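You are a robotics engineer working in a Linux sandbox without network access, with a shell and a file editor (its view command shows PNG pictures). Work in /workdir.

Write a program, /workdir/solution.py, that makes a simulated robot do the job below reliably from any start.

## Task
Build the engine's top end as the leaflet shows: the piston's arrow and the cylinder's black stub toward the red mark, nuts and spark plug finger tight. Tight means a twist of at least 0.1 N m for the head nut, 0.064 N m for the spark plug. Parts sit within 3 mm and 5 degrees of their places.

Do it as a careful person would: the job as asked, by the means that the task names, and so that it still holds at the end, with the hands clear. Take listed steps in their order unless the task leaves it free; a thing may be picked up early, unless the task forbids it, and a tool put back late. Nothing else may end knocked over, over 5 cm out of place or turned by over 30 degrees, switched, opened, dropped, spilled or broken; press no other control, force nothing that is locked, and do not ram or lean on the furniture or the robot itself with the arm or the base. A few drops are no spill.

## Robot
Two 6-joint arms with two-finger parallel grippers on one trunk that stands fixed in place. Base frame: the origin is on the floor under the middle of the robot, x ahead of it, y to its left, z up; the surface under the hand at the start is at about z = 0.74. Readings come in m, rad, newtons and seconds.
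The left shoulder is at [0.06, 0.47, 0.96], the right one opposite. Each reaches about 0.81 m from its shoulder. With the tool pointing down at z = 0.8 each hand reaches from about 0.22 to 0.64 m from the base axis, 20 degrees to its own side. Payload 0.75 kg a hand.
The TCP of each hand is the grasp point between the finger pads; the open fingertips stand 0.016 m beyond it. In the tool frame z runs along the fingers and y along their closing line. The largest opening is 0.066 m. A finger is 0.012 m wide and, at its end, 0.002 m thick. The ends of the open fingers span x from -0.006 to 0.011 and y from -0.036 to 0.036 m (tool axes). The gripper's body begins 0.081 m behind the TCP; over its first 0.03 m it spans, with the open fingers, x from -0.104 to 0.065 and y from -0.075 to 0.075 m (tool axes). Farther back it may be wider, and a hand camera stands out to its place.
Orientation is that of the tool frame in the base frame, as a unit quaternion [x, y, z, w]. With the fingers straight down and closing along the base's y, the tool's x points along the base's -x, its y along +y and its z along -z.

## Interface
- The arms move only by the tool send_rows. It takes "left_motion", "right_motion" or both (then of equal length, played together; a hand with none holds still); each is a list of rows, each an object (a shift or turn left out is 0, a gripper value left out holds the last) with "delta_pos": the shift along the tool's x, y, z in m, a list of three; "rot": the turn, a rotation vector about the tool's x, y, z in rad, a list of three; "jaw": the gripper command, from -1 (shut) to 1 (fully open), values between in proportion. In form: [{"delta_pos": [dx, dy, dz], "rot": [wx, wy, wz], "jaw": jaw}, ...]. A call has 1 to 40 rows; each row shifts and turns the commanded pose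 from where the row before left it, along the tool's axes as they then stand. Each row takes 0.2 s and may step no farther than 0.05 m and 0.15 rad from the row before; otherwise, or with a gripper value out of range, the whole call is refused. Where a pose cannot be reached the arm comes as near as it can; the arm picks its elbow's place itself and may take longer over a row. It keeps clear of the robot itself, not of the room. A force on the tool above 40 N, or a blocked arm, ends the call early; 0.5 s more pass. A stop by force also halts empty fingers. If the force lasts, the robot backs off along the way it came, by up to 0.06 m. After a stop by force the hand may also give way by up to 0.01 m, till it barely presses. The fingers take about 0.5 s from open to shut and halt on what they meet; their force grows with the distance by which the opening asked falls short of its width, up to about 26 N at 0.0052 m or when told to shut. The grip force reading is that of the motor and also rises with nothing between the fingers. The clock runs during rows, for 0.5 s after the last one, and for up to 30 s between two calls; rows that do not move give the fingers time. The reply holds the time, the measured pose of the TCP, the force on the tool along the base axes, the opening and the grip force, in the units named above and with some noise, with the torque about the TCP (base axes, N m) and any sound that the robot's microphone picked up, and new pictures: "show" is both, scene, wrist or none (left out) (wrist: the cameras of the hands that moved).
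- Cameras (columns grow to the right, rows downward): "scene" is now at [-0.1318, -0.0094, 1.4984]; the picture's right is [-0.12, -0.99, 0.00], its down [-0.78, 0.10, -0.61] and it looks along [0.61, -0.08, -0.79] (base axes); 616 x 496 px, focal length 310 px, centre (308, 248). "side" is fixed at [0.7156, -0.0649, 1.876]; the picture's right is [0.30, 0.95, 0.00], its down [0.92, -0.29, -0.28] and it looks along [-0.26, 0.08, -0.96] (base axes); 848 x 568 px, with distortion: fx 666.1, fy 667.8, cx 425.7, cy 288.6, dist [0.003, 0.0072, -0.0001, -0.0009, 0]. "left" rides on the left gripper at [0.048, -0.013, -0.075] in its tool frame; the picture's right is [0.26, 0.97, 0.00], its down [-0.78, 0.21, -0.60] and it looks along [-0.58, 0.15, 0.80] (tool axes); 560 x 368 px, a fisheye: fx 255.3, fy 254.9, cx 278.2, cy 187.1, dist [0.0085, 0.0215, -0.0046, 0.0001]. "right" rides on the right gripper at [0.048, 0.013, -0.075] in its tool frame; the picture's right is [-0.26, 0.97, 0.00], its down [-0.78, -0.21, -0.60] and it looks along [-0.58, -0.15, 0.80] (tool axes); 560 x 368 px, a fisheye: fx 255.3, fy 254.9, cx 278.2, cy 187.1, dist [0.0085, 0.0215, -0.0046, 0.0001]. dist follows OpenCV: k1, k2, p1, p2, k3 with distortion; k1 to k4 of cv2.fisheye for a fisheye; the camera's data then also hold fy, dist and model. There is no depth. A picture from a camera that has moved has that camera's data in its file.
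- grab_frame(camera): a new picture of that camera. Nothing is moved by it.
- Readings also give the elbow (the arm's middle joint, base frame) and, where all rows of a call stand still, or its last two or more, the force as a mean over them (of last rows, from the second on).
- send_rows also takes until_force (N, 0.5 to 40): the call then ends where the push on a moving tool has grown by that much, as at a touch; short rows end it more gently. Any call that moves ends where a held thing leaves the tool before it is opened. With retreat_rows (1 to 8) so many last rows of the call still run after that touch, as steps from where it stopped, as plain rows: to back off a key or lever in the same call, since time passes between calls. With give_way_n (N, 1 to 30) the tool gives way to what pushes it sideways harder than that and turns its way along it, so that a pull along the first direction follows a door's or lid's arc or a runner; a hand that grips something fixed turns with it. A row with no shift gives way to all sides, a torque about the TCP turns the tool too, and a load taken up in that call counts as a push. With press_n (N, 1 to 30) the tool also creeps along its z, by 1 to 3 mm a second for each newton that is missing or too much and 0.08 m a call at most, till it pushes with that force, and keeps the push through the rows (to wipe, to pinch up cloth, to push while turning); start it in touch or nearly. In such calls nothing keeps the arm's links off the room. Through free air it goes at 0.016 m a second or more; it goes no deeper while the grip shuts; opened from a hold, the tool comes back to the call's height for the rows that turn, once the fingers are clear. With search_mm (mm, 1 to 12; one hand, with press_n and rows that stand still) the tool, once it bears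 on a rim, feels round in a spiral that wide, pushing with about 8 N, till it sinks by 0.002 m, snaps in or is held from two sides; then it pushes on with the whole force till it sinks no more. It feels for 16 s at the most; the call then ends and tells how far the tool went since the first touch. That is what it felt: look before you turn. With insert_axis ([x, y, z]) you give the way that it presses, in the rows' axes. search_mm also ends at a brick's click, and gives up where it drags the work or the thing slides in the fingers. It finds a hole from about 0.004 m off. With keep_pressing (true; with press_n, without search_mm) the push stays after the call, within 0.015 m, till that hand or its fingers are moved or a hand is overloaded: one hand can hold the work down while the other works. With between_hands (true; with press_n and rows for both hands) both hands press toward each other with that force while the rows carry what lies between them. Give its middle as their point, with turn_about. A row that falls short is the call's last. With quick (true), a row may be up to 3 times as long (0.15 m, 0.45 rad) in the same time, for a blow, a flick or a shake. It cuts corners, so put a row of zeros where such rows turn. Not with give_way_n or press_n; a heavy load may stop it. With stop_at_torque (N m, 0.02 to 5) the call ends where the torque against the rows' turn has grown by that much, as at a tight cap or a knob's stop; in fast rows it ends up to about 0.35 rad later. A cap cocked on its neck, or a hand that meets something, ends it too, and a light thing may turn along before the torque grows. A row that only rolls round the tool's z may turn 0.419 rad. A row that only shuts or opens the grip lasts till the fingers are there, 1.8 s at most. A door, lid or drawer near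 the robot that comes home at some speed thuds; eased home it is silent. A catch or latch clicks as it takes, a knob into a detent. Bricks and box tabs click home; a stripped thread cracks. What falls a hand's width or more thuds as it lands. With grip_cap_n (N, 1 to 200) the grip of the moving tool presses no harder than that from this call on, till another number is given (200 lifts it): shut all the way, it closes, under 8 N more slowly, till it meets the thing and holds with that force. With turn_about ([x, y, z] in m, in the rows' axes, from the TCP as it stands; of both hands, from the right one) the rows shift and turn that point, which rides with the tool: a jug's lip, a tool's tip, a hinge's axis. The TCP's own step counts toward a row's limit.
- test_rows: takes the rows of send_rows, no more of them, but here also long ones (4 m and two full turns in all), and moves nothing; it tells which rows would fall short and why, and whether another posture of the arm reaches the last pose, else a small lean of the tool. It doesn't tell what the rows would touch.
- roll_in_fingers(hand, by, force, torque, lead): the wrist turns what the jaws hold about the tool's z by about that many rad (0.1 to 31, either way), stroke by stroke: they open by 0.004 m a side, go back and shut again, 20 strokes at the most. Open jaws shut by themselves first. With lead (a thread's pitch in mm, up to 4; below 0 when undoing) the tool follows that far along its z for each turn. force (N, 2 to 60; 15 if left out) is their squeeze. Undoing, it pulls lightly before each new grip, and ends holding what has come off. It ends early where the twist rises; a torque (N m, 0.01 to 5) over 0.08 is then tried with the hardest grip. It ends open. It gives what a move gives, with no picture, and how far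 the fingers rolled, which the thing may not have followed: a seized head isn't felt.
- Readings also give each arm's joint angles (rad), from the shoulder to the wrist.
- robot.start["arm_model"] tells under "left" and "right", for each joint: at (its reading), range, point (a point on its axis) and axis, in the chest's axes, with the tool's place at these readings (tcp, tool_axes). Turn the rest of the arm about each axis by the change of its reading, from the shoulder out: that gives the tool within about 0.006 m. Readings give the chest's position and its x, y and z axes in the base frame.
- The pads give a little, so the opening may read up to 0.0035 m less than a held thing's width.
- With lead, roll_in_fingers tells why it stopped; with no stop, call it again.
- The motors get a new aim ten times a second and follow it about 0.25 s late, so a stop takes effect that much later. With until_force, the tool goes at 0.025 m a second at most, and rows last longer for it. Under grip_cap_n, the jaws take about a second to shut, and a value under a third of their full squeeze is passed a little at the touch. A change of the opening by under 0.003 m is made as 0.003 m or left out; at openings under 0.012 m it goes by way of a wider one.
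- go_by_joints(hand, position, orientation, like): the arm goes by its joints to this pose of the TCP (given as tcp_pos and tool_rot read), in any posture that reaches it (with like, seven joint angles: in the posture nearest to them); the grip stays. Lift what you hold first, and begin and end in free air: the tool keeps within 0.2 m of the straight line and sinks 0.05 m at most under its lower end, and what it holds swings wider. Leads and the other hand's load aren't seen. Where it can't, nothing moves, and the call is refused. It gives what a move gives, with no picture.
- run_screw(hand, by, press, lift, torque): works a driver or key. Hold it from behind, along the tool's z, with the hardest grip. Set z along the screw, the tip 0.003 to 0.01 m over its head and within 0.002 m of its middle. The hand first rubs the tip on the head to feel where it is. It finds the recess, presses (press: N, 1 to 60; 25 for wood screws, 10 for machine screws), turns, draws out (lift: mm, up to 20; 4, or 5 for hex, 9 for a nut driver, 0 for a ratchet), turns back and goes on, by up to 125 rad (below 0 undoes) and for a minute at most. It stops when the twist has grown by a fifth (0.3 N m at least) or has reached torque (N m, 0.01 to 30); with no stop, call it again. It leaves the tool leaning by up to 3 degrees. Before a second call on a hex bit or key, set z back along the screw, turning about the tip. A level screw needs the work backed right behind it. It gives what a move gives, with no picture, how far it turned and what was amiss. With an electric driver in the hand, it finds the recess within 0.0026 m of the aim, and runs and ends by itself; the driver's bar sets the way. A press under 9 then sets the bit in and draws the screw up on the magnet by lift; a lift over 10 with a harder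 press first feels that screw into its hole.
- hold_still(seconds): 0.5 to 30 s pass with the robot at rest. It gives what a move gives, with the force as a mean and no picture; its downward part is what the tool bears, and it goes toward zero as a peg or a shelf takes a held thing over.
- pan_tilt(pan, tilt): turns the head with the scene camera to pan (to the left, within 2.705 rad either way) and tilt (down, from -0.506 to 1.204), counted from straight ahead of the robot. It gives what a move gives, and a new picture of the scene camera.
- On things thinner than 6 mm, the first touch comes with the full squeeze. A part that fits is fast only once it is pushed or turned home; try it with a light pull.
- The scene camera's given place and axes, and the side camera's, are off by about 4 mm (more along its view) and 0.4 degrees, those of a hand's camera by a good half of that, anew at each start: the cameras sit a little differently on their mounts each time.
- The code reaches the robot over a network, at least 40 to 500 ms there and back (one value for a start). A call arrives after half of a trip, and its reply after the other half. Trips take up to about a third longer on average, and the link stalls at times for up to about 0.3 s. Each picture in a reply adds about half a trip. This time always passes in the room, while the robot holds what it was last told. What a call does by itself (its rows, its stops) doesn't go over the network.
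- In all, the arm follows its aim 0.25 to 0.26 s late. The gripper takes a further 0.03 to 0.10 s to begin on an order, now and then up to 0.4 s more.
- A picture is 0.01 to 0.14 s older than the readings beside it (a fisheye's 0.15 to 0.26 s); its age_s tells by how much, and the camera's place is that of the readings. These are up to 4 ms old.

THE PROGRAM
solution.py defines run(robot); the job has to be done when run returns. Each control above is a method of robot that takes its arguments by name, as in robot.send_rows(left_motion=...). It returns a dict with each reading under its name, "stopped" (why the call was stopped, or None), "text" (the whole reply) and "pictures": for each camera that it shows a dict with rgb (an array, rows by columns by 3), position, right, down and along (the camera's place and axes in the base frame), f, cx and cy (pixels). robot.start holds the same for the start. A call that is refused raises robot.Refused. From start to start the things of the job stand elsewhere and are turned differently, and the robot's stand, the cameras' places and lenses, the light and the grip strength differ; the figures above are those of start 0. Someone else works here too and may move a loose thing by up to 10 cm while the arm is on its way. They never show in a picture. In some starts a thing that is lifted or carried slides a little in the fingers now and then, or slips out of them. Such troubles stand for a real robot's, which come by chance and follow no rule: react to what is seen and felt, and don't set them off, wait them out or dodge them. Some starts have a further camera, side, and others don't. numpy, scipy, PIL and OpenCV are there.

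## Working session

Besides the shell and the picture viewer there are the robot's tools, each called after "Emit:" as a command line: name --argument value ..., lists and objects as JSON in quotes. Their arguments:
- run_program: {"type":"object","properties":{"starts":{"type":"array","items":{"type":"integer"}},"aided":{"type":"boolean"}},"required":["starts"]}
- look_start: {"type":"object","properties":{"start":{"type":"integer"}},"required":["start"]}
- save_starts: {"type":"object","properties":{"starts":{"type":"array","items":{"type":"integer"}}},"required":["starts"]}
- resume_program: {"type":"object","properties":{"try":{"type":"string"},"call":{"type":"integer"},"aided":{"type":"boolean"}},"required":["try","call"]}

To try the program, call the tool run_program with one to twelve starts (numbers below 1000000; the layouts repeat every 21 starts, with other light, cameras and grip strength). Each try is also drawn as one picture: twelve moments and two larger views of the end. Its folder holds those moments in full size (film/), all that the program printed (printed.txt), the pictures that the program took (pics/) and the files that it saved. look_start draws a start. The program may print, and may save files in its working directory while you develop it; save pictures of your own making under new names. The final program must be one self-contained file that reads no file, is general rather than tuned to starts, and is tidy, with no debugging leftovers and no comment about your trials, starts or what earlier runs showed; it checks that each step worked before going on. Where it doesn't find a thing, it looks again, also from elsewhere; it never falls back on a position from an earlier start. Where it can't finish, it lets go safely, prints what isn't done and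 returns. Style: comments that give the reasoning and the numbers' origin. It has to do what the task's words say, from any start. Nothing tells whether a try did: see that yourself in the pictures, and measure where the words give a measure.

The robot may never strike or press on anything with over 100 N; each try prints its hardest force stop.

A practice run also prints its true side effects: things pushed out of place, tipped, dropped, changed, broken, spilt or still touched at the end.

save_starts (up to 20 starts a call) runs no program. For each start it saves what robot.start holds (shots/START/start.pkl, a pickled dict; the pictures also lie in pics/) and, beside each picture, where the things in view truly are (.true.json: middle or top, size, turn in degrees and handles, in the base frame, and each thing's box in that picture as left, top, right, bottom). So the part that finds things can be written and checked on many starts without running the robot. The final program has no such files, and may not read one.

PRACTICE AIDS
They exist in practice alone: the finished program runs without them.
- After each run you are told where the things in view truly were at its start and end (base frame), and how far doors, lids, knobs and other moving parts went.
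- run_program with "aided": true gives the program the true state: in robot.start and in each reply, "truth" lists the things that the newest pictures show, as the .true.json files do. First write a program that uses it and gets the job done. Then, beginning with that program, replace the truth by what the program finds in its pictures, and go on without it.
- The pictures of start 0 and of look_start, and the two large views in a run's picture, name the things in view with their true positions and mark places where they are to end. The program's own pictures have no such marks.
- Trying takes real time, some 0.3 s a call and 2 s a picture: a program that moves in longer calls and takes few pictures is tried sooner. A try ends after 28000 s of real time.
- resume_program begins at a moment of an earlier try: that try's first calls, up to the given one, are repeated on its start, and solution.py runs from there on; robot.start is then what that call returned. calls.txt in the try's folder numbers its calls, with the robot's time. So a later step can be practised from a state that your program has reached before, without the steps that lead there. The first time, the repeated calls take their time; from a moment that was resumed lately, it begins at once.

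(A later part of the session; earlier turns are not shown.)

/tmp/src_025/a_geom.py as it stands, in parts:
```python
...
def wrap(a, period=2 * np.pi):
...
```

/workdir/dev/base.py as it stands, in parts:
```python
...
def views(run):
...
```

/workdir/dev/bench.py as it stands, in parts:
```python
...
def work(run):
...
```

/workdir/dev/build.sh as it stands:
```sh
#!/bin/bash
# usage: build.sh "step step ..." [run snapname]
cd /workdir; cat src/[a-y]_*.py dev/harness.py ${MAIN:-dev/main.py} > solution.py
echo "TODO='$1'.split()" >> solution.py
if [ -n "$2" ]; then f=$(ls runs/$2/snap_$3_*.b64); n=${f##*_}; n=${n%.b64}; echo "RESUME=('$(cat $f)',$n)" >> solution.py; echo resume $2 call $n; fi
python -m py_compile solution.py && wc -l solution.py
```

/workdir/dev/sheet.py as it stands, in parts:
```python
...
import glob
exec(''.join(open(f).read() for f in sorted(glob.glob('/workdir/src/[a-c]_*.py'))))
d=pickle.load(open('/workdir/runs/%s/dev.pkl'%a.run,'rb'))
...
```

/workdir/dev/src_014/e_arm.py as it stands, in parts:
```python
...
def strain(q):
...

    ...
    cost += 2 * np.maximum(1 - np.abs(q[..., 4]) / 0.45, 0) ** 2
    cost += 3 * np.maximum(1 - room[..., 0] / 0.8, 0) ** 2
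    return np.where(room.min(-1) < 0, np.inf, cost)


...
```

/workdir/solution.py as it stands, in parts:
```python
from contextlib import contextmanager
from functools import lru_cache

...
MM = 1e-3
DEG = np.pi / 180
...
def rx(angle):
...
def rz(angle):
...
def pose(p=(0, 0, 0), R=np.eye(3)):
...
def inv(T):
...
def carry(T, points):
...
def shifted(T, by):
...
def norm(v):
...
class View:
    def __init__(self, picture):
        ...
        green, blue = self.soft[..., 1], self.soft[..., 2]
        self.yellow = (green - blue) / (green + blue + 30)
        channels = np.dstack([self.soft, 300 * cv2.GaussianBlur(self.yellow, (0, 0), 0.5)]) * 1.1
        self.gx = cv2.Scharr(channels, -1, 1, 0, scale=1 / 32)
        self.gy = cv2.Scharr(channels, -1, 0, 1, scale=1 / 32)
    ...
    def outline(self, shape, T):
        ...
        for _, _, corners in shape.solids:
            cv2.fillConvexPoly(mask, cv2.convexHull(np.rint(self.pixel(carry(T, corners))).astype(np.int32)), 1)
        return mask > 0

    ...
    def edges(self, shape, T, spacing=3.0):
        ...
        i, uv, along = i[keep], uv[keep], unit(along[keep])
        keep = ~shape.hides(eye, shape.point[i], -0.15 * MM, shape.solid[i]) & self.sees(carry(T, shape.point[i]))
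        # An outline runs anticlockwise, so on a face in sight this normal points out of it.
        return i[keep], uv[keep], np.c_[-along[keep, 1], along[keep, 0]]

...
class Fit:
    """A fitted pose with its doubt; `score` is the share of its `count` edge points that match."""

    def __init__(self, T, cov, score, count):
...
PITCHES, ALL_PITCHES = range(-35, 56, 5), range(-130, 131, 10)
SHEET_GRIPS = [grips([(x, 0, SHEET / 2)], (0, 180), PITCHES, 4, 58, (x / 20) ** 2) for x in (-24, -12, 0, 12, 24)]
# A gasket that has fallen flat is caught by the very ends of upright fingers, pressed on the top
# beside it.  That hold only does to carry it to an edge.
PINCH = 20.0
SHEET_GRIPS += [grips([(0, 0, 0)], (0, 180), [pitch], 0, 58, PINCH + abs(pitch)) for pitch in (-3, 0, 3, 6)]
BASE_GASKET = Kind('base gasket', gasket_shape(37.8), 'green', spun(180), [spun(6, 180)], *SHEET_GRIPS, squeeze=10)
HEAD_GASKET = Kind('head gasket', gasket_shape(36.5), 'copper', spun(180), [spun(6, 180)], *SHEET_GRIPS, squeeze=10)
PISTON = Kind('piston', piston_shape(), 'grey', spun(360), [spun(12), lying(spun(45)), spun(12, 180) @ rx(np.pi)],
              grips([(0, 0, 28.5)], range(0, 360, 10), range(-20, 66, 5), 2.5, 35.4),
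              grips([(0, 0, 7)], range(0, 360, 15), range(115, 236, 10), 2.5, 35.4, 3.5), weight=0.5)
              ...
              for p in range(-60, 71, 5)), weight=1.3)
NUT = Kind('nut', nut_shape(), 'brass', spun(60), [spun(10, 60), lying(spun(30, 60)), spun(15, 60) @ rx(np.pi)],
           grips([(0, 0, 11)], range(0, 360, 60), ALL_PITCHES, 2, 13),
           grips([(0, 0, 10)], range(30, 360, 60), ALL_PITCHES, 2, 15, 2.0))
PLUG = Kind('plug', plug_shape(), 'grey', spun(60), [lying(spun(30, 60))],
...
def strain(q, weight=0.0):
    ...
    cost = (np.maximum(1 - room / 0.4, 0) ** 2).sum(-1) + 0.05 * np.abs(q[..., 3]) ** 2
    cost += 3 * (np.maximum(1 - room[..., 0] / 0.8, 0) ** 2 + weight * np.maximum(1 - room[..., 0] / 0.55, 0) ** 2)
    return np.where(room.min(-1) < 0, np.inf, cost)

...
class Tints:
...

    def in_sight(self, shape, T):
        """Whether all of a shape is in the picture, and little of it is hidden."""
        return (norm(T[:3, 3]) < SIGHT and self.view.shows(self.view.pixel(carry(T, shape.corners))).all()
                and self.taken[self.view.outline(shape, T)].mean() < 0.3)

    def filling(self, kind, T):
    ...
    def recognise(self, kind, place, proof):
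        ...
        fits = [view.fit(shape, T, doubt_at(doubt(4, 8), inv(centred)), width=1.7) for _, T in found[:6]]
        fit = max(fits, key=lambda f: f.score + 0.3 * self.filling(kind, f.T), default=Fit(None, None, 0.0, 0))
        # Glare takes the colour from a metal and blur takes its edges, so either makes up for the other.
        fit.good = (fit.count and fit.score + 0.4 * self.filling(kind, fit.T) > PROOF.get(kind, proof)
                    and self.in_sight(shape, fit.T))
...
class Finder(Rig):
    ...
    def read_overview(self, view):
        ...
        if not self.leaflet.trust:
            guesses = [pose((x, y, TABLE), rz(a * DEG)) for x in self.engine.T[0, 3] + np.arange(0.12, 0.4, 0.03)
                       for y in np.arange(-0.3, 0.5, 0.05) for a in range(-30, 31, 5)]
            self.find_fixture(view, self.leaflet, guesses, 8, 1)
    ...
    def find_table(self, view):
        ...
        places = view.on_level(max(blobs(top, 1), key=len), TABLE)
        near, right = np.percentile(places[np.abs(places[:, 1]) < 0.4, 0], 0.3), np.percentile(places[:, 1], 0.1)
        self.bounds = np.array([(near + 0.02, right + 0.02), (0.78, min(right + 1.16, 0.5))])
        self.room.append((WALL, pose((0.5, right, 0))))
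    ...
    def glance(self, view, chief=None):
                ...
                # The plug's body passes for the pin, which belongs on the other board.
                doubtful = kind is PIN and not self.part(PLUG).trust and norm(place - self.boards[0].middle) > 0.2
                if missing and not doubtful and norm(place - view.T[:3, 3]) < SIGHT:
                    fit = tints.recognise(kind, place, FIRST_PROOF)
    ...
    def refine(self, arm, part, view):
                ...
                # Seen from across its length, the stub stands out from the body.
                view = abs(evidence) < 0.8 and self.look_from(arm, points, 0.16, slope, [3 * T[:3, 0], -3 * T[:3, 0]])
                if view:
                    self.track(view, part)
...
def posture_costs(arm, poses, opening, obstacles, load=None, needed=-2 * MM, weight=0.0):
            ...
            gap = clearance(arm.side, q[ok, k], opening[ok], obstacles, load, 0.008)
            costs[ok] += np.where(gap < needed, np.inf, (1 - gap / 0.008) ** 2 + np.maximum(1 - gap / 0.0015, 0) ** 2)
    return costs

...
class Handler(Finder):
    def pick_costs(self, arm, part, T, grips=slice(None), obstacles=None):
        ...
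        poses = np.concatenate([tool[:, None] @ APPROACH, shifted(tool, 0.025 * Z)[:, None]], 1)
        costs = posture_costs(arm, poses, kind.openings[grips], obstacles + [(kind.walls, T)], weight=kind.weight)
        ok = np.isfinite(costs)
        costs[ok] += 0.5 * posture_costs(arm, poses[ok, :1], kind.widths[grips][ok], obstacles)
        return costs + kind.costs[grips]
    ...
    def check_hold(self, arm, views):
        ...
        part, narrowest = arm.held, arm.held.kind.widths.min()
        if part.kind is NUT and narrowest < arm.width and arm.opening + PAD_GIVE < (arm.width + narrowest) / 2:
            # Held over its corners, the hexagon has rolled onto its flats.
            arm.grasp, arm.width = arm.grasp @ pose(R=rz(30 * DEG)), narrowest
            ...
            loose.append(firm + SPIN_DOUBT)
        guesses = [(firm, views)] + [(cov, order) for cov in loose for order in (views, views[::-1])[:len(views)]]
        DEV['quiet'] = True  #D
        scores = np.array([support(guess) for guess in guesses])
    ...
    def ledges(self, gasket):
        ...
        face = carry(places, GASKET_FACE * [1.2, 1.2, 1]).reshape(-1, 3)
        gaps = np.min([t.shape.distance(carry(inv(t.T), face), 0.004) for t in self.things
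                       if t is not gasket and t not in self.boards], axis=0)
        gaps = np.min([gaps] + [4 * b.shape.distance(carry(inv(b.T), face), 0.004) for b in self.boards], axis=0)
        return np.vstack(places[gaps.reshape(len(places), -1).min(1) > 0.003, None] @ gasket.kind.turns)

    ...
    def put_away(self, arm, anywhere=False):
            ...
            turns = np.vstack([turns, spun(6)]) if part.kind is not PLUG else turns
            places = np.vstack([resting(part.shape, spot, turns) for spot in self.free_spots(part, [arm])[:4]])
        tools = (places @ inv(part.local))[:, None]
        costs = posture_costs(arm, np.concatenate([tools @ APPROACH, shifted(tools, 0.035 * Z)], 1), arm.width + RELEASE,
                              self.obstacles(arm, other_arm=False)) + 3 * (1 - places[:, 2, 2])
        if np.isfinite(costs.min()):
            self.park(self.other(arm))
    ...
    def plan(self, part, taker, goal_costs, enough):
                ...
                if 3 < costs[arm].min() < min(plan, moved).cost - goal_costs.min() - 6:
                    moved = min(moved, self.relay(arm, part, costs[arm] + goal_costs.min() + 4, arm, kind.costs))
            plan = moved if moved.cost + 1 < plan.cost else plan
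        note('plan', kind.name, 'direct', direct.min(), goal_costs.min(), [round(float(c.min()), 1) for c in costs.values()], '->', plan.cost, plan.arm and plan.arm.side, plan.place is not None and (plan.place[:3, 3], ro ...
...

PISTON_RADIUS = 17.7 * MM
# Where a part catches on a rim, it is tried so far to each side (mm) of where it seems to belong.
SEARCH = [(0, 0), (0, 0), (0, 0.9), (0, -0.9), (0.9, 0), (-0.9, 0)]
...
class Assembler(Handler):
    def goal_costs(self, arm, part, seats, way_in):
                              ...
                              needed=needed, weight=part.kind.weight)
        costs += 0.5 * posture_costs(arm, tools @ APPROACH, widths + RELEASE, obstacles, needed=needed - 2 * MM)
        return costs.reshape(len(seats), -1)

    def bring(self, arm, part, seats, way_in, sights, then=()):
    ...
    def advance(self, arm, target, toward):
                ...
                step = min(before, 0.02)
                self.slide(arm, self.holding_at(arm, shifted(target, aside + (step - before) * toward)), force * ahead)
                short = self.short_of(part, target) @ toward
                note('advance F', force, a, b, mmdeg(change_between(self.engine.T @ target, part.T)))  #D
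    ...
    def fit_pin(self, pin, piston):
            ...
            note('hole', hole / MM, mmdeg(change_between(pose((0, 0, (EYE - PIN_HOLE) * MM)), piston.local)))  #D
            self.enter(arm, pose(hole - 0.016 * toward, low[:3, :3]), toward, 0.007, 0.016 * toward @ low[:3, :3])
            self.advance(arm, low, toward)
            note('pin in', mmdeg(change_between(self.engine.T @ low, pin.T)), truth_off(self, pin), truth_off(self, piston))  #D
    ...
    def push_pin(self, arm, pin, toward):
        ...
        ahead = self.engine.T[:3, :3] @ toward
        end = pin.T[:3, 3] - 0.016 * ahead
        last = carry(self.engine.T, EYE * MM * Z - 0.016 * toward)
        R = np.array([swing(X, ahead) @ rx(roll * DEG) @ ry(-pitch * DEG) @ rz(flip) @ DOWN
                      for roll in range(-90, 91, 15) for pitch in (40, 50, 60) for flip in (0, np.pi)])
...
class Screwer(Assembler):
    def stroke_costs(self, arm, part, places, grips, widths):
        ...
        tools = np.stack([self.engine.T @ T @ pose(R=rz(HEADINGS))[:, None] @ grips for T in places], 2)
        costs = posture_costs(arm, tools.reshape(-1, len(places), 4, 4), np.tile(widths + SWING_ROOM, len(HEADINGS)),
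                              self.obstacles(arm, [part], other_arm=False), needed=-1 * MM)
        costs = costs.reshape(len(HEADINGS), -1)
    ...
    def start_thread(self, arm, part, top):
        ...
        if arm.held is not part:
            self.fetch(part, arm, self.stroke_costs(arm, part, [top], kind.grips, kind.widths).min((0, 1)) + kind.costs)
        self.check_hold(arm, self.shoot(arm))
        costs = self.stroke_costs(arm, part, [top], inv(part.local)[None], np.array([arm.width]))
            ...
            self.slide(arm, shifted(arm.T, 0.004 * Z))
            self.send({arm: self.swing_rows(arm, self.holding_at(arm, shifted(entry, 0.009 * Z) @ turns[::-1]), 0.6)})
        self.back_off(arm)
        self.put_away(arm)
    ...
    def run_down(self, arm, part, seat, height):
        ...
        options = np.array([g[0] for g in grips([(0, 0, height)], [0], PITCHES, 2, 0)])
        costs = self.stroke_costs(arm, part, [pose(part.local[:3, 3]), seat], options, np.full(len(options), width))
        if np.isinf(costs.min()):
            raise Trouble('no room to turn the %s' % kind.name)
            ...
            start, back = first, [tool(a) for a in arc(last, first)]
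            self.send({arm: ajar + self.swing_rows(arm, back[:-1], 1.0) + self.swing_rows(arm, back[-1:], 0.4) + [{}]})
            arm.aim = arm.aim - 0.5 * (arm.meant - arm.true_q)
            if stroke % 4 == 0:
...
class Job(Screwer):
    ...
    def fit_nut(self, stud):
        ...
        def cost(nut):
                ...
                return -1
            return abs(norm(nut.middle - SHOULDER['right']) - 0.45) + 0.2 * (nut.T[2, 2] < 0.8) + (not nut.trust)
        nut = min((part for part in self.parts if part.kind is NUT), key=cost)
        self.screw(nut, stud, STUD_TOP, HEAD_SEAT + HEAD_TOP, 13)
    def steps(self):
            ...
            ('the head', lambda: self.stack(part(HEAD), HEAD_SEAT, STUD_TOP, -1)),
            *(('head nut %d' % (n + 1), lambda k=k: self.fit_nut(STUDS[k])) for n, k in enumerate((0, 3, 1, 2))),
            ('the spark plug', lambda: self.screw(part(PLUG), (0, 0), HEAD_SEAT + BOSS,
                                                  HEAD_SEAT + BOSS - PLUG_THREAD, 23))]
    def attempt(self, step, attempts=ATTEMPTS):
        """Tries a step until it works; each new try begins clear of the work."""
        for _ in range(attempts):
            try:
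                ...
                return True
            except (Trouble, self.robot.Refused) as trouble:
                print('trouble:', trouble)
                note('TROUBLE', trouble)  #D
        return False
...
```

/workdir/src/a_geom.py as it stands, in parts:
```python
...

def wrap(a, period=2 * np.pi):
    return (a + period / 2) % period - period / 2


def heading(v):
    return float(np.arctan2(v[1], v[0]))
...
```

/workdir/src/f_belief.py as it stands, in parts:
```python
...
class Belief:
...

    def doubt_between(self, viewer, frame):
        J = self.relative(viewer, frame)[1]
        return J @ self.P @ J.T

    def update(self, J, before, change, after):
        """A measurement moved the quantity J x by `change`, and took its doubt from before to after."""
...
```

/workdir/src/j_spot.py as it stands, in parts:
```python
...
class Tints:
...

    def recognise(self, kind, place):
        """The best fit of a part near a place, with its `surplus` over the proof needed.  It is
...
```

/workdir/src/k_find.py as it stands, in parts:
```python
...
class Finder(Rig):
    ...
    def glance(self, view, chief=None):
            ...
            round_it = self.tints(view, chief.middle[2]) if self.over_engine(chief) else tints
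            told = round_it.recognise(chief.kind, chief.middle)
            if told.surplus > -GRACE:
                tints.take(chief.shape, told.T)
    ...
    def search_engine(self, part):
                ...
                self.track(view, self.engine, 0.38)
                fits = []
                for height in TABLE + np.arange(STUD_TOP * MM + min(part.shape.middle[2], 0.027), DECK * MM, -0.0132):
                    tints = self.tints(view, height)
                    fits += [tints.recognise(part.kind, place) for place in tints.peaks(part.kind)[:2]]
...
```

```bash
cd /workdir; cp -r src /tmp/src_027; cat > /tmp/tidy.py <<'EOF'
import re
def sub(f,a,b):
    p='/workdir/src/'+f+'.py'; s=open(p).read()
    assert s.count(a)==1,(f,s.count(a),a)
    open(p,'w').write(s.replace(a,b))
sub('a_geom','from contextlib import contextmanager\n','''"""Builds an engine's top end: base gasket, piston, wrist pin, cylinder, head gasket, head, four
nuts and the spark plug, in the leaflet's order.

The parts fit to about half a millimetre, but the hands truly lie some millimetres and degrees from
where they are read, and the force readings are mostly friction.  So the work is done by sight.
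Each thing has a model of its edges that is fitted to the pictures, and one filter takes in all
fits: it learns where the things are, and how the arms and the cameras err.  One hand works while
the other's camera watches from the side.  After each step the result is measured; a part that has
slid, slipped out or been moved is found anew, and the step is tried again.

Lengths are in m and angles in rad, except where mm or degrees are named.  Costs only rank choices:
about 1 stands for a small drawback, and infinity for what can't be done.
"""

from contextlib import contextmanager
''')
sub('c_view','''            cv2.fillConvexPoly(mask, cv2.convexHull(np.rint(self.pixel(carry(T, corners))).astype(np.int32)), 1)
''','''            pixels = np.rint(self.pixel(carry(T, corners))).astype(np.int32)
            cv2.fillConvexPoly(mask, cv2.convexHull(pixels), 1)
''')
sub('c_view','''        keep = ~shape.hides(eye, shape.point[i], -0.15 * MM, shape.solid[i]) & self.sees(carry(T, shape.point[i]))
''','''        keep = ~shape.hides(eye, shape.point[i], -0.15 * MM, shape.solid[i])
        keep &= self.sees(carry(T, shape.point[i]))
''')
sub('c_view','''        self.yellow = (green - blue) / (green + blue + 30)
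        channels = np.dstack([self.soft, 300 * cv2.GaussianBlur(self.yellow, (0, 0), 0.5)]) * 1.1
''','''        yellow = (green - blue) / (green + blue + 30)
        channels = np.dstack([self.soft, 300 * cv2.GaussianBlur(yellow, (0, 0), 0.5)]) * 1.1
''')
sub('c_view','''    """A fitted pose with its doubt; `score` is the share of its `count` edge points that match."""
''','''    """A fitted pose with its doubt; `score` is the share of its `count` edge points that match,
    and `surprise` is how many standard deviations it lies from where it was expected."""
''')
sub('d_parts','''SHEET_GRIPS = [grips([(x, 0, SHEET / 2)], (0, 180), PITCHES, 4, 58, (x / 20) ** 2) for x in (-24, -12, 0, 12, 24)]
''','''SHEET_GRIPS = [grips([(x, 0, SHEET / 2)], (0, 180), PITCHES, 4, 58, (x / 20) ** 2)
               for x in (-24, -12, 0, 12, 24)]
''')
sub('d_parts','''BASE_GASKET = Kind('base gasket', gasket_shape(37.8), 'green', spun(180), [spun(6, 180)], *SHEET_GRIPS, squeeze=10)
HEAD_GASKET = Kind('head gasket', gasket_shape(36.5), 'copper', spun(180), [spun(6, 180)], *SHEET_GRIPS, squeeze=10)
PISTON = Kind('piston', piston_shape(), 'grey', spun(360), [spun(12), lying(spun(45)), spun(12, 180) @ rx(np.pi)],
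''','''# Held edge to edge, a gasket gets a light squeeze, so that it doesn't buckle.
BASE_GASKET = Kind('base gasket', gasket_shape(37.8), 'green', spun(180), [spun(6, 180)],
                   *SHEET_GRIPS, squeeze=10)
HEAD_GASKET = Kind('head gasket', gasket_shape(36.5), 'copper', spun(180), [spun(6, 180)],
                   *SHEET_GRIPS, squeeze=10)
PISTON = Kind('piston', piston_shape(), 'grey', spun(360),
              [spun(12), lying(spun(45)), spun(12, 180) @ rx(np.pi)],
''')
sub('d_parts','''NUT = Kind('nut', nut_shape(), 'brass', spun(60), [spun(10, 60), lying(spun(30, 60)), spun(15, 60) @ rx(np.pi)],
''','''NUT = Kind('nut', nut_shape(), 'brass', spun(60),
           [spun(10, 60), lying(spun(30, 60)), spun(15, 60) @ rx(np.pi)],
''')
sub('e_arm','''    cost += 3 * (np.maximum(1 - room[..., 0] / 0.8, 0) ** 2 + weight * np.maximum(1 - room[..., 0] / 0.55, 0) ** 2)
''','''    cost += 3 * np.maximum(1 - room[..., 0] / 0.8, 0) ** 2
    cost += 3 * np.maximum(1 - room[..., 0] / 0.55, 0) ** 2 * weight
''')
sub('j_spot','''    def in_sight(self, shape, T):
        """Whether a shape is near enough, and 70 % of it are in the picture and not hidden."""
        shown = self.view.shows(self.view.pixel(carry(T, shape.corners))).mean()
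        return norm(T[:3, 3]) < SIGHT and shown > 0.7 and self.taken[self.view.outline(shape, T)].mean() < 0.3
''','''    def in_sight(self, shape, T, overlap=0.3):
        """Whether a shape is near enough, mostly in the picture, and shares no more than so much
        of its outline with other things."""
        shown = self.view.shows(self.view.pixel(carry(T, shape.corners))).mean()
        return (norm(T[:3, 3]) < SIGHT and shown > 0.7
                and self.taken[self.view.outline(shape, T)].mean() < overlap)
''')
sub('j_spot','def recognise(self, kind, place):','def recognise(self, kind, place, overlap=0.3):')
sub('j_spot','''        fit = max(fits, key=lambda f: f.score + 0.3 * self.filling(kind, f.T), default=Fit(None, None, 0.0, 0))
        if fit.count and self.in_sight(shape, fit.T):
''','''        if not fits:
            return Fit(None, None, 0.0, 0)
        fit = max(fits, key=lambda f: f.score + 0.3 * self.filling(kind, f.T))
        if fit.count and self.in_sight(shape, fit.T, overlap):
''')
sub('k_find','''            guesses = [pose((x, y, TABLE), rz(a * DEG)) for x in self.engine.T[0, 3] + np.arange(0.12, 0.4, 0.03)
''','''            # It stands behind the engine, and faces the robot.
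            guesses = [pose((self.engine.T[0, 3] + x, y, TABLE), rz(a * DEG)) for x in np.arange(0.12, 0.4, 0.03)
'''.replace(" for x in np.arange(0.12, 0.4, 0.03)\n","\n                       for x in np.arange(0.12, 0.4, 0.03)\n"))
sub('k_find','''        near, right = np.percentile(places[np.abs(places[:, 1]) < 0.4, 0], 0.3), np.percentile(places[:, 1], 0.1)
''','''        near = np.percentile(places[np.abs(places[:, 1]) < 0.4, 0], 0.3)
        right = np.percentile(places[:, 1], 0.1)
''')
sub('k_find','''            told = round_it.recognise(chief.kind, chief.middle)
''','''            told = round_it.recognise(chief.kind, chief.middle, 0.85)       # it may stand before another
''')
sub('k_find','''                doubtful = kind is PIN and not self.part(PLUG).trust and norm(place - self.boards[0].middle) > 0.2
''','''                doubtful = (kind is PIN and not self.part(PLUG).trust
                            and norm(place - self.boards[0].middle) > 0.2)
''')
sub('k_find','''                fits = []
                for height in TABLE + np.arange(STUD_TOP * MM + min(part.shape.middle[2], 0.027), DECK * MM, -0.0132):
''','''                fits, highest = [], STUD_TOP * MM + min(part.shape.middle[2], 0.027)
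                for height in TABLE + np.arange(highest, DECK * MM, -0.0132):
''')
sub('k_find','''                view = abs(evidence) < 0.8 and self.look_from(arm, points, 0.16, slope, [3 * T[:3, 0], -3 * T[:3, 0]])
''','''                lengthwise = [3 * T[:3, 0], -3 * T[:3, 0]]
                view = abs(evidence) < 0.8 and self.look_from(arm, points, 0.16, slope, lengthwise)
''')
sub('m_handle','''            costs[ok] += np.where(gap < needed, np.inf, (1 - gap / 0.008) ** 2 + np.maximum(1 - gap / 0.0015, 0) ** 2)
''','''            nearness = (1 - gap / 0.008) ** 2 + np.maximum(1 - gap / 0.0015, 0) ** 2
            costs[ok] += np.where(gap < needed, np.inf, nearness)
''')
sub('m_handle','''        costs = posture_costs(arm, poses, kind.openings[grips], obstacles + [(kind.walls, T)], weight=kind.weight)
''','''        costs = posture_costs(arm, poses, kind.openings[grips], obstacles + [(kind.walls, T)],
                              weight=kind.weight)
''')
sub('m_handle','''        if part.kind is NUT and narrowest < arm.width and arm.opening + PAD_GIVE < (arm.width + narrowest) / 2:
''','''        if part.kind is NUT and narrowest < arm.width and 2 * (arm.opening + PAD_GIVE) < arm.width + narrowest:
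'''.replace("if part.kind is NUT and narrowest < arm.width and 2 * (arm.opening + PAD_GIVE) < arm.width + narrowest:","shrunk = narrowest < arm.width and arm.opening + PAD_GIVE < (arm.width + narrowest) / 2\n        if part.kind is NUT and shrunk:"))
sub('m_handle','''        guesses = [(firm, views)] + [(cov, order) for cov in loose for order in (views, views[::-1])[:len(views)]]
''','''        orders = (views, views[::-1])[:len(views)]
        guesses = [(firm, views)] + [(cov, order) for cov in loose for order in orders]
''')
sub('m_handle','''        gaps = np.min([t.shape.distance(carry(inv(t.T), face), 0.004) for t in self.things
                       if t is not gasket and t not in self.boards], axis=0)
        gaps = np.min([gaps] + [4 * b.shape.distance(carry(inv(b.T), face), 0.004) for b in self.boards], axis=0)
''','''        # It lies on the board itself, so there a quarter of the gap will do.
        gaps = np.min([t.shape.distance(carry(inv(t.T), face), 0.004) * (4 if t in self.boards else 1)
                       for t in self.things if t is not gasket], axis=0)
''')
sub('m_handle','''            places = np.vstack([resting(part.shape, spot, turns) for spot in self.free_spots(part, [arm])[:4]])
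        tools = (places @ inv(part.local))[:, None]
        costs = posture_costs(arm, np.concatenate([tools @ APPROACH, shifted(tools, 0.035 * Z)], 1), arm.width + RELEASE,
                              self.obstacles(arm, other_arm=False)) + 3 * (1 - places[:, 2, 2])
''','''            spots = self.free_spots(part, [arm])[:4]
            places = np.vstack([resting(part.shape, spot, turns) for spot in spots])
        tools = (places @ inv(part.local))[:, None]
        poses = np.concatenate([tools @ APPROACH, shifted(tools, 0.035 * Z)], 1)
        costs = posture_costs(arm, poses, arm.width + RELEASE, self.obstacles(arm, other_arm=False))
        costs += 3 * (1 - places[:, 2, 2])      # upright, if it can be
''')
sub('m_handle','''                    moved = min(moved, self.relay(arm, part, costs[arm] + goal_costs.min() + 4, arm, kind.costs))
''','''                    nearer = self.relay(arm, part, costs[arm] + goal_costs.min() + 4, arm, kind.costs)
                    moved = min(moved, nearer)
''')
sub('p_job','''        costs += 0.5 * posture_costs(arm, tools @ APPROACH, widths + RELEASE, obstacles, needed=needed - 2 * MM)
''','''        costs += 0.5 * posture_costs(arm, tools @ APPROACH, widths + RELEASE, obstacles,
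                                     needed=needed - 2 * MM)
''')
sub('p_job','''                self.slide(arm, self.holding_at(arm, shifted(target, aside + (step - before) * toward)), force * ahead)
''','''                stage = shifted(target, aside + (step - before) * toward)
                self.slide(arm, self.holding_at(arm, stage), force * ahead)
''')
sub('p_job','''            self.enter(arm, pose(hole - 0.016 * toward, low[:3, :3]), toward, 0.007, 0.016 * toward @ low[:3, :3])
''','''            nose, R = PIN_HALF * toward, low[:3, :3]
            self.enter(arm, pose(hole - nose, R), toward, 0.007, nose @ R)
''')
sub('p_job','PISTON_RADIUS = 17.7 * MM\n','PISTON_RADIUS, PIN_HALF = 17.7 * MM, 16 * MM\n')
sub('p_job','''        end = pin.T[:3, 3] - 0.016 * ahead
        last = carry(self.engine.T, EYE * MM * Z - 0.016 * toward)
''','''        end = pin.T[:3, 3] - PIN_HALF * ahead
        last = carry(self.engine.T, EYE * MM * Z - PIN_HALF * toward)
''')
sub('p_job','''            end = pin.T[:3, 3] - 0.016 * ahead
''','''            end = pin.T[:3, 3] - PIN_HALF * ahead
''')
sub('p_job','''        costs = posture_costs(arm, tools.reshape(-1, len(places), 4, 4), np.tile(widths + SWING_ROOM, len(HEADINGS)),
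''','''        openings = np.tile(widths + SWING_ROOM, len(HEADINGS))
        costs = posture_costs(arm, tools.reshape(-1, len(places), 4, 4), openings,
''')
sub('p_job','''            self.fetch(part, arm, self.stroke_costs(arm, part, [top], kind.grips, kind.widths).min((0, 1)) + kind.costs)
''','''            costs = self.stroke_costs(arm, part, [top], kind.grips, kind.widths)
            self.fetch(part, arm, costs.min((0, 1)) + kind.costs)
''')
sub('p_job','''            self.send({arm: self.swing_rows(arm, self.holding_at(arm, shifted(entry, 0.009 * Z) @ turns[::-1]), 0.6)})
''','''            way_back = self.holding_at(arm, shifted(entry, 0.009 * Z) @ turns[::-1])
            self.send({arm: self.swing_rows(arm, way_back, 0.6)})
''')
sub('p_job','''        costs = self.stroke_costs(arm, part, [pose(part.local[:3, 3]), seat], options, np.full(len(options), width))
''','''        ends = [pose(part.local[:3, 3]), seat]
        costs = self.stroke_costs(arm, part, ends, options, np.full(len(options), width))
''')
sub('p_job','''            self.send({arm: ajar + self.swing_rows(arm, back[:-1], 1.0) + self.swing_rows(arm, back[-1:], 0.4) + [{}]})
''','''            rows = ajar + self.swing_rows(arm, back[:-1], 1.0) + self.swing_rows(arm, back[-1:], 0.4)
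            self.send({arm: rows + [{}]})
''')
sub('p_job','''            return abs(norm(nut.middle - SHOULDER['right']) - 0.45) + 0.2 * (nut.T[2, 2] < 0.8) + (not nut.trust)
''','''            reach, toppled = norm(nut.middle - SHOULDER['right']), nut.T[2, 2] < 0.8
            return abs(reach - 0.45) + 0.2 * toppled + (not nut.trust)
''')
sub('p_job','''            *(('head nut %d' % (n + 1), lambda k=k: self.fit_nut(STUDS[k])) for n, k in enumerate((0, 3, 1, 2))),
''','''            *(('head nut %d' % n, lambda k=k: self.fit_nut(STUDS[k])) for n, k in enumerate((0, 3, 1, 2), 1)),
''')
sub('p_job','''        """Tries a step until it works; each new try begins clear of the work."""
''','''        """Tries a step until it works; each new try begins clear of the work.  A ValueError is a
        choice with nothing to choose from, or a fit without a solution."""
''')
sub('p_job','except (Trouble, self.robot.Refused) as trouble:','except (Trouble, ValueError, self.robot.Refused) as trouble:')
sub('p_job',"note('TROUBLE', trouble)  #D","note('TROUBLE', repr(trouble), [(f.name, f.lineno) for f in traceback.extract_tb(trouble.__traceback__)[-5:]] * (not isinstance(trouble, Trouble)))  #D")
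EOF
python /tmp/tidy.py; grep -n ".\{111,\}" src/*.py | grep -v '#D$'
cat > dev/final.sh <<'EOF'
#!/bin/bash
cd /workdir; cat src/[a-y]_*.py | grep -v '#D$' > solution.py; python -m py_compile solution.py && wc -l solution.py
EOF
chmod +x dev/final.sh; dev/final.sh
python - <<'EOF'
import ast,re,builtins
s=open('/workdir/solution.py').read(); t=ast.parse(s)
defs=set()
for n in ast.walk(t):
    if isinstance(n,(ast.FunctionDef,ast.ClassDef)): defs.add(n.name)
    if isinstance(n,ast.Name) and isinstance(n.ctx,ast.Store): defs.add(n.id)
    if isinstance(n,ast.arg): defs.add(n.arg)
    if isinstance(n,ast.alias): defs.add(n.asname or n.name)
    if isinstance(n,ast.ExceptHandler) and n.name: defs.add(n.name)
    if isinstance(n,ast.Attribute) and isinstance(n.ctx,ast.Store): defs.add(n.attr)
used=set()
for n in ast.walk(t):
    if isinstance(n,ast.Name) and isinstance(n.ctx,ast.Load): used.add(n.id)
    if isinstance(n,ast.Attribute) and isinstance(n.ctx,ast.Load): used.add(n.attr)
print('unused',sorted(defs-used))
print('undefined',sorted({n.id for n in ast.walk(t) if isinstance(n,ast.Name) and isinstance(n.ctx,ast.Load)}-defs-set(dir(builtins))))
EOF
```

```text
2700 solution.py
unused ['_', '__lt__', 'doubt_between', 'wrap']
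undefined []
```

```bash
cd /workdir; python - <<'EOF'
def sub(f,a,b):
    p='/workdir/src/'+f+'.py'; s=open(p).read()
    assert s.count(a)==1,(f,s.count(a),a)
    open(p,'w').write(s.replace(a,b))
sub('a_geom','''def wrap(a, period=2 * np.pi):
    return (a + period / 2) % period - period / 2


''','')
sub('f_belief','''    def doubt_between(self, viewer, frame):
        J = self.relative(viewer, frame)[1]
        return J @ self.P @ J.T

''','')
EOF
echo 'def wrap(a, period=2*np.pi): return (a+period/2)%period-period/2' >> dev/harness.py
dev/build.sh 12; cat dev/det.py | head -40; ls -t /tmp/*.py | head -3; cat $(ls -t /tmp/*.py | sed -n 2p)
```

```text
2874 solution.py
exec(open('/workdir/dev/plan.py').read()); exec('def load'+open('/workdir/dev/ov.py').read().split("if __name__")[0].split('def load')[1])
def prep(run):
    D=load(run); n=int(run.split('start')[1]); job=bare(n%21)
    f=[f for f in D['fits'] if f['what']=='engine' and f['good'] and f['pic']<'024'][-1]; E=f['cam']@f['T']
    put_at(job.engine,pose((*E[:2,3],TABLE),rz(heading(E[:3,0]))),flat_doubt(1,0.3)); job.bounds=np.array([(0.25,-0.63),(0.78,0.5)])
    truth={}
    for f in D['fits']:
        if f['pic']<'055':
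            for t in f['truth'] or []: truth[(t['name'],)+tuple(np.round(t['centre'],2))]=t
    return D,job,list(truth.values())
def pose_view(D,job,name):
    f=[f for f in D['fits'] if f['pic']==name][-1]; v=view_of(D,name); v.name=name
    for a in job.arms: a.error[:]=0; a.q=job.home(a); a._pose=None; job.belief.forget(a,np.diag(np.r_[SLOP,SAG*0+1e-6,SLOP]**2))
    if 'scene' in name: v.camera=Frame(job.belief,f['cam'],doubt(3,0.4))
    else:
        a=getattr(job,name.split('_')[1]); h=[g for g in D['fits'] if g['pic']==name and g['what']=='hand '+a.side]
        if h: a.camera.set(inv(h[0]['T']),doubt(0.2,0.1),a); a.opening=float(h[0]['shape'][11:-1])*MM
        a.q=joints_for(a.side,f['cam']@inv(a.camera.local)); a._pose=None; v.camera=a.camera
    job.arrange(v); return v
/tmp/tidy.py
/tmp/t.py
/tmp/an.py
exec(open('/workdir/dev/replay.py').read())
for run,names in (('025_start80',['250_left','276_left','278_left']),('025_start65',['030_left','343_left','345_left'])):
    D,job,truth=setup(run)
    for n in names:
        for p in job.parts: p.trust*=p.kind is CYLINDER and n>'340'
        DEV['lines'].clear(); DEV['truth']['last']=[f for f in D['fits'] if f['pic']==n][-1]['truth']
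        if n=='343_left': put_at(job.part(CYLINDER),[f['cam']@f['T'] for f in D['fits'] if f['what']=='cylinder' and f['pic']=='347_left'][0])
        chief=None
        if n>'340': chief=job.part(PIN); put_at(chief,pose((0.472,0.168,0.766),rz(167*DEG)))
        v=pose_view(D,job,n); f=job.glance(v,chief); print(run,n,f and (f.score,f.surplus)); print('\n'.join(l[:130] for l in DEV['lines'] if 'spotted' in l))
```

```bash
cd /workdir; OMP_NUM_THREADS=1 python /tmp/t.py; head -5 dev/plan.py
```

```text
025_start80 250_left None
   0    0   spotted 250_left cylinder 0.80 TRUE [-253.  127.   27.] yaw 90.0/90 tilt 0/0 est-true [ 1.5 -7.   1.2]
025_start80 276_left None
   0    0   spotted 276_left cylinder 0.81 TRUE [-254.  127.   27.] yaw 90.0/-90 tilt 0/1 est-true [ 1.8 -6.3  1.5]
025_start80 278_left None
   0    0   spotted 278_left cylinder 0.80 TRUE [-254.  127.   27.] yaw 90.0/90 tilt 0/1 est-true [ 1.5 -6.4  1.2]
025_start65 030_left None
   0    0   spotted 030_left base gasket 0.82 TRUE [-321.  -75.   23.] yaw -102.0/79 tilt 0/1 est-true [1.6 3.2 0.1]
   0    0   spotted 030_left piston 0.61 TRUE [ -68. -138.   17.] yaw -112.0/-110 tilt 0/2 est-true [ 2.8  1.6 -0.6]
   0    0   spotted 030_left pin 0.70 TRUE [-203.  -96.   26.] yaw -102.0/168 tilt 90/1 est-true [ 1.7  1.9 -6.7]
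   0    0   spotted 030_left nut 0.58 TRUE [  66. -174.    8.] yaw 85.0/-118 tilt 0/80 est-true [ 5.5 15.   8.2]
   0    0   spotted 030_left nut 0.54 TRUE [   3. -164.    8.] yaw 133.0/55 tilt 0/2 est-true [ 4.9 11.3 10. ]
025_start65 343_left (0.6583198734205479, -1.0)

025_start65 345_left (0.4249765680219402, -0.046193810632293664)

import sys,pickle,glob,time
exec(''.join(open(f).read() for f in sorted(glob.glob('/workdir/src/[a-y]_*.py'))+['/workdir/dev/harness.py']))
import json,os
def truth_of(n):
    truth=[]
```

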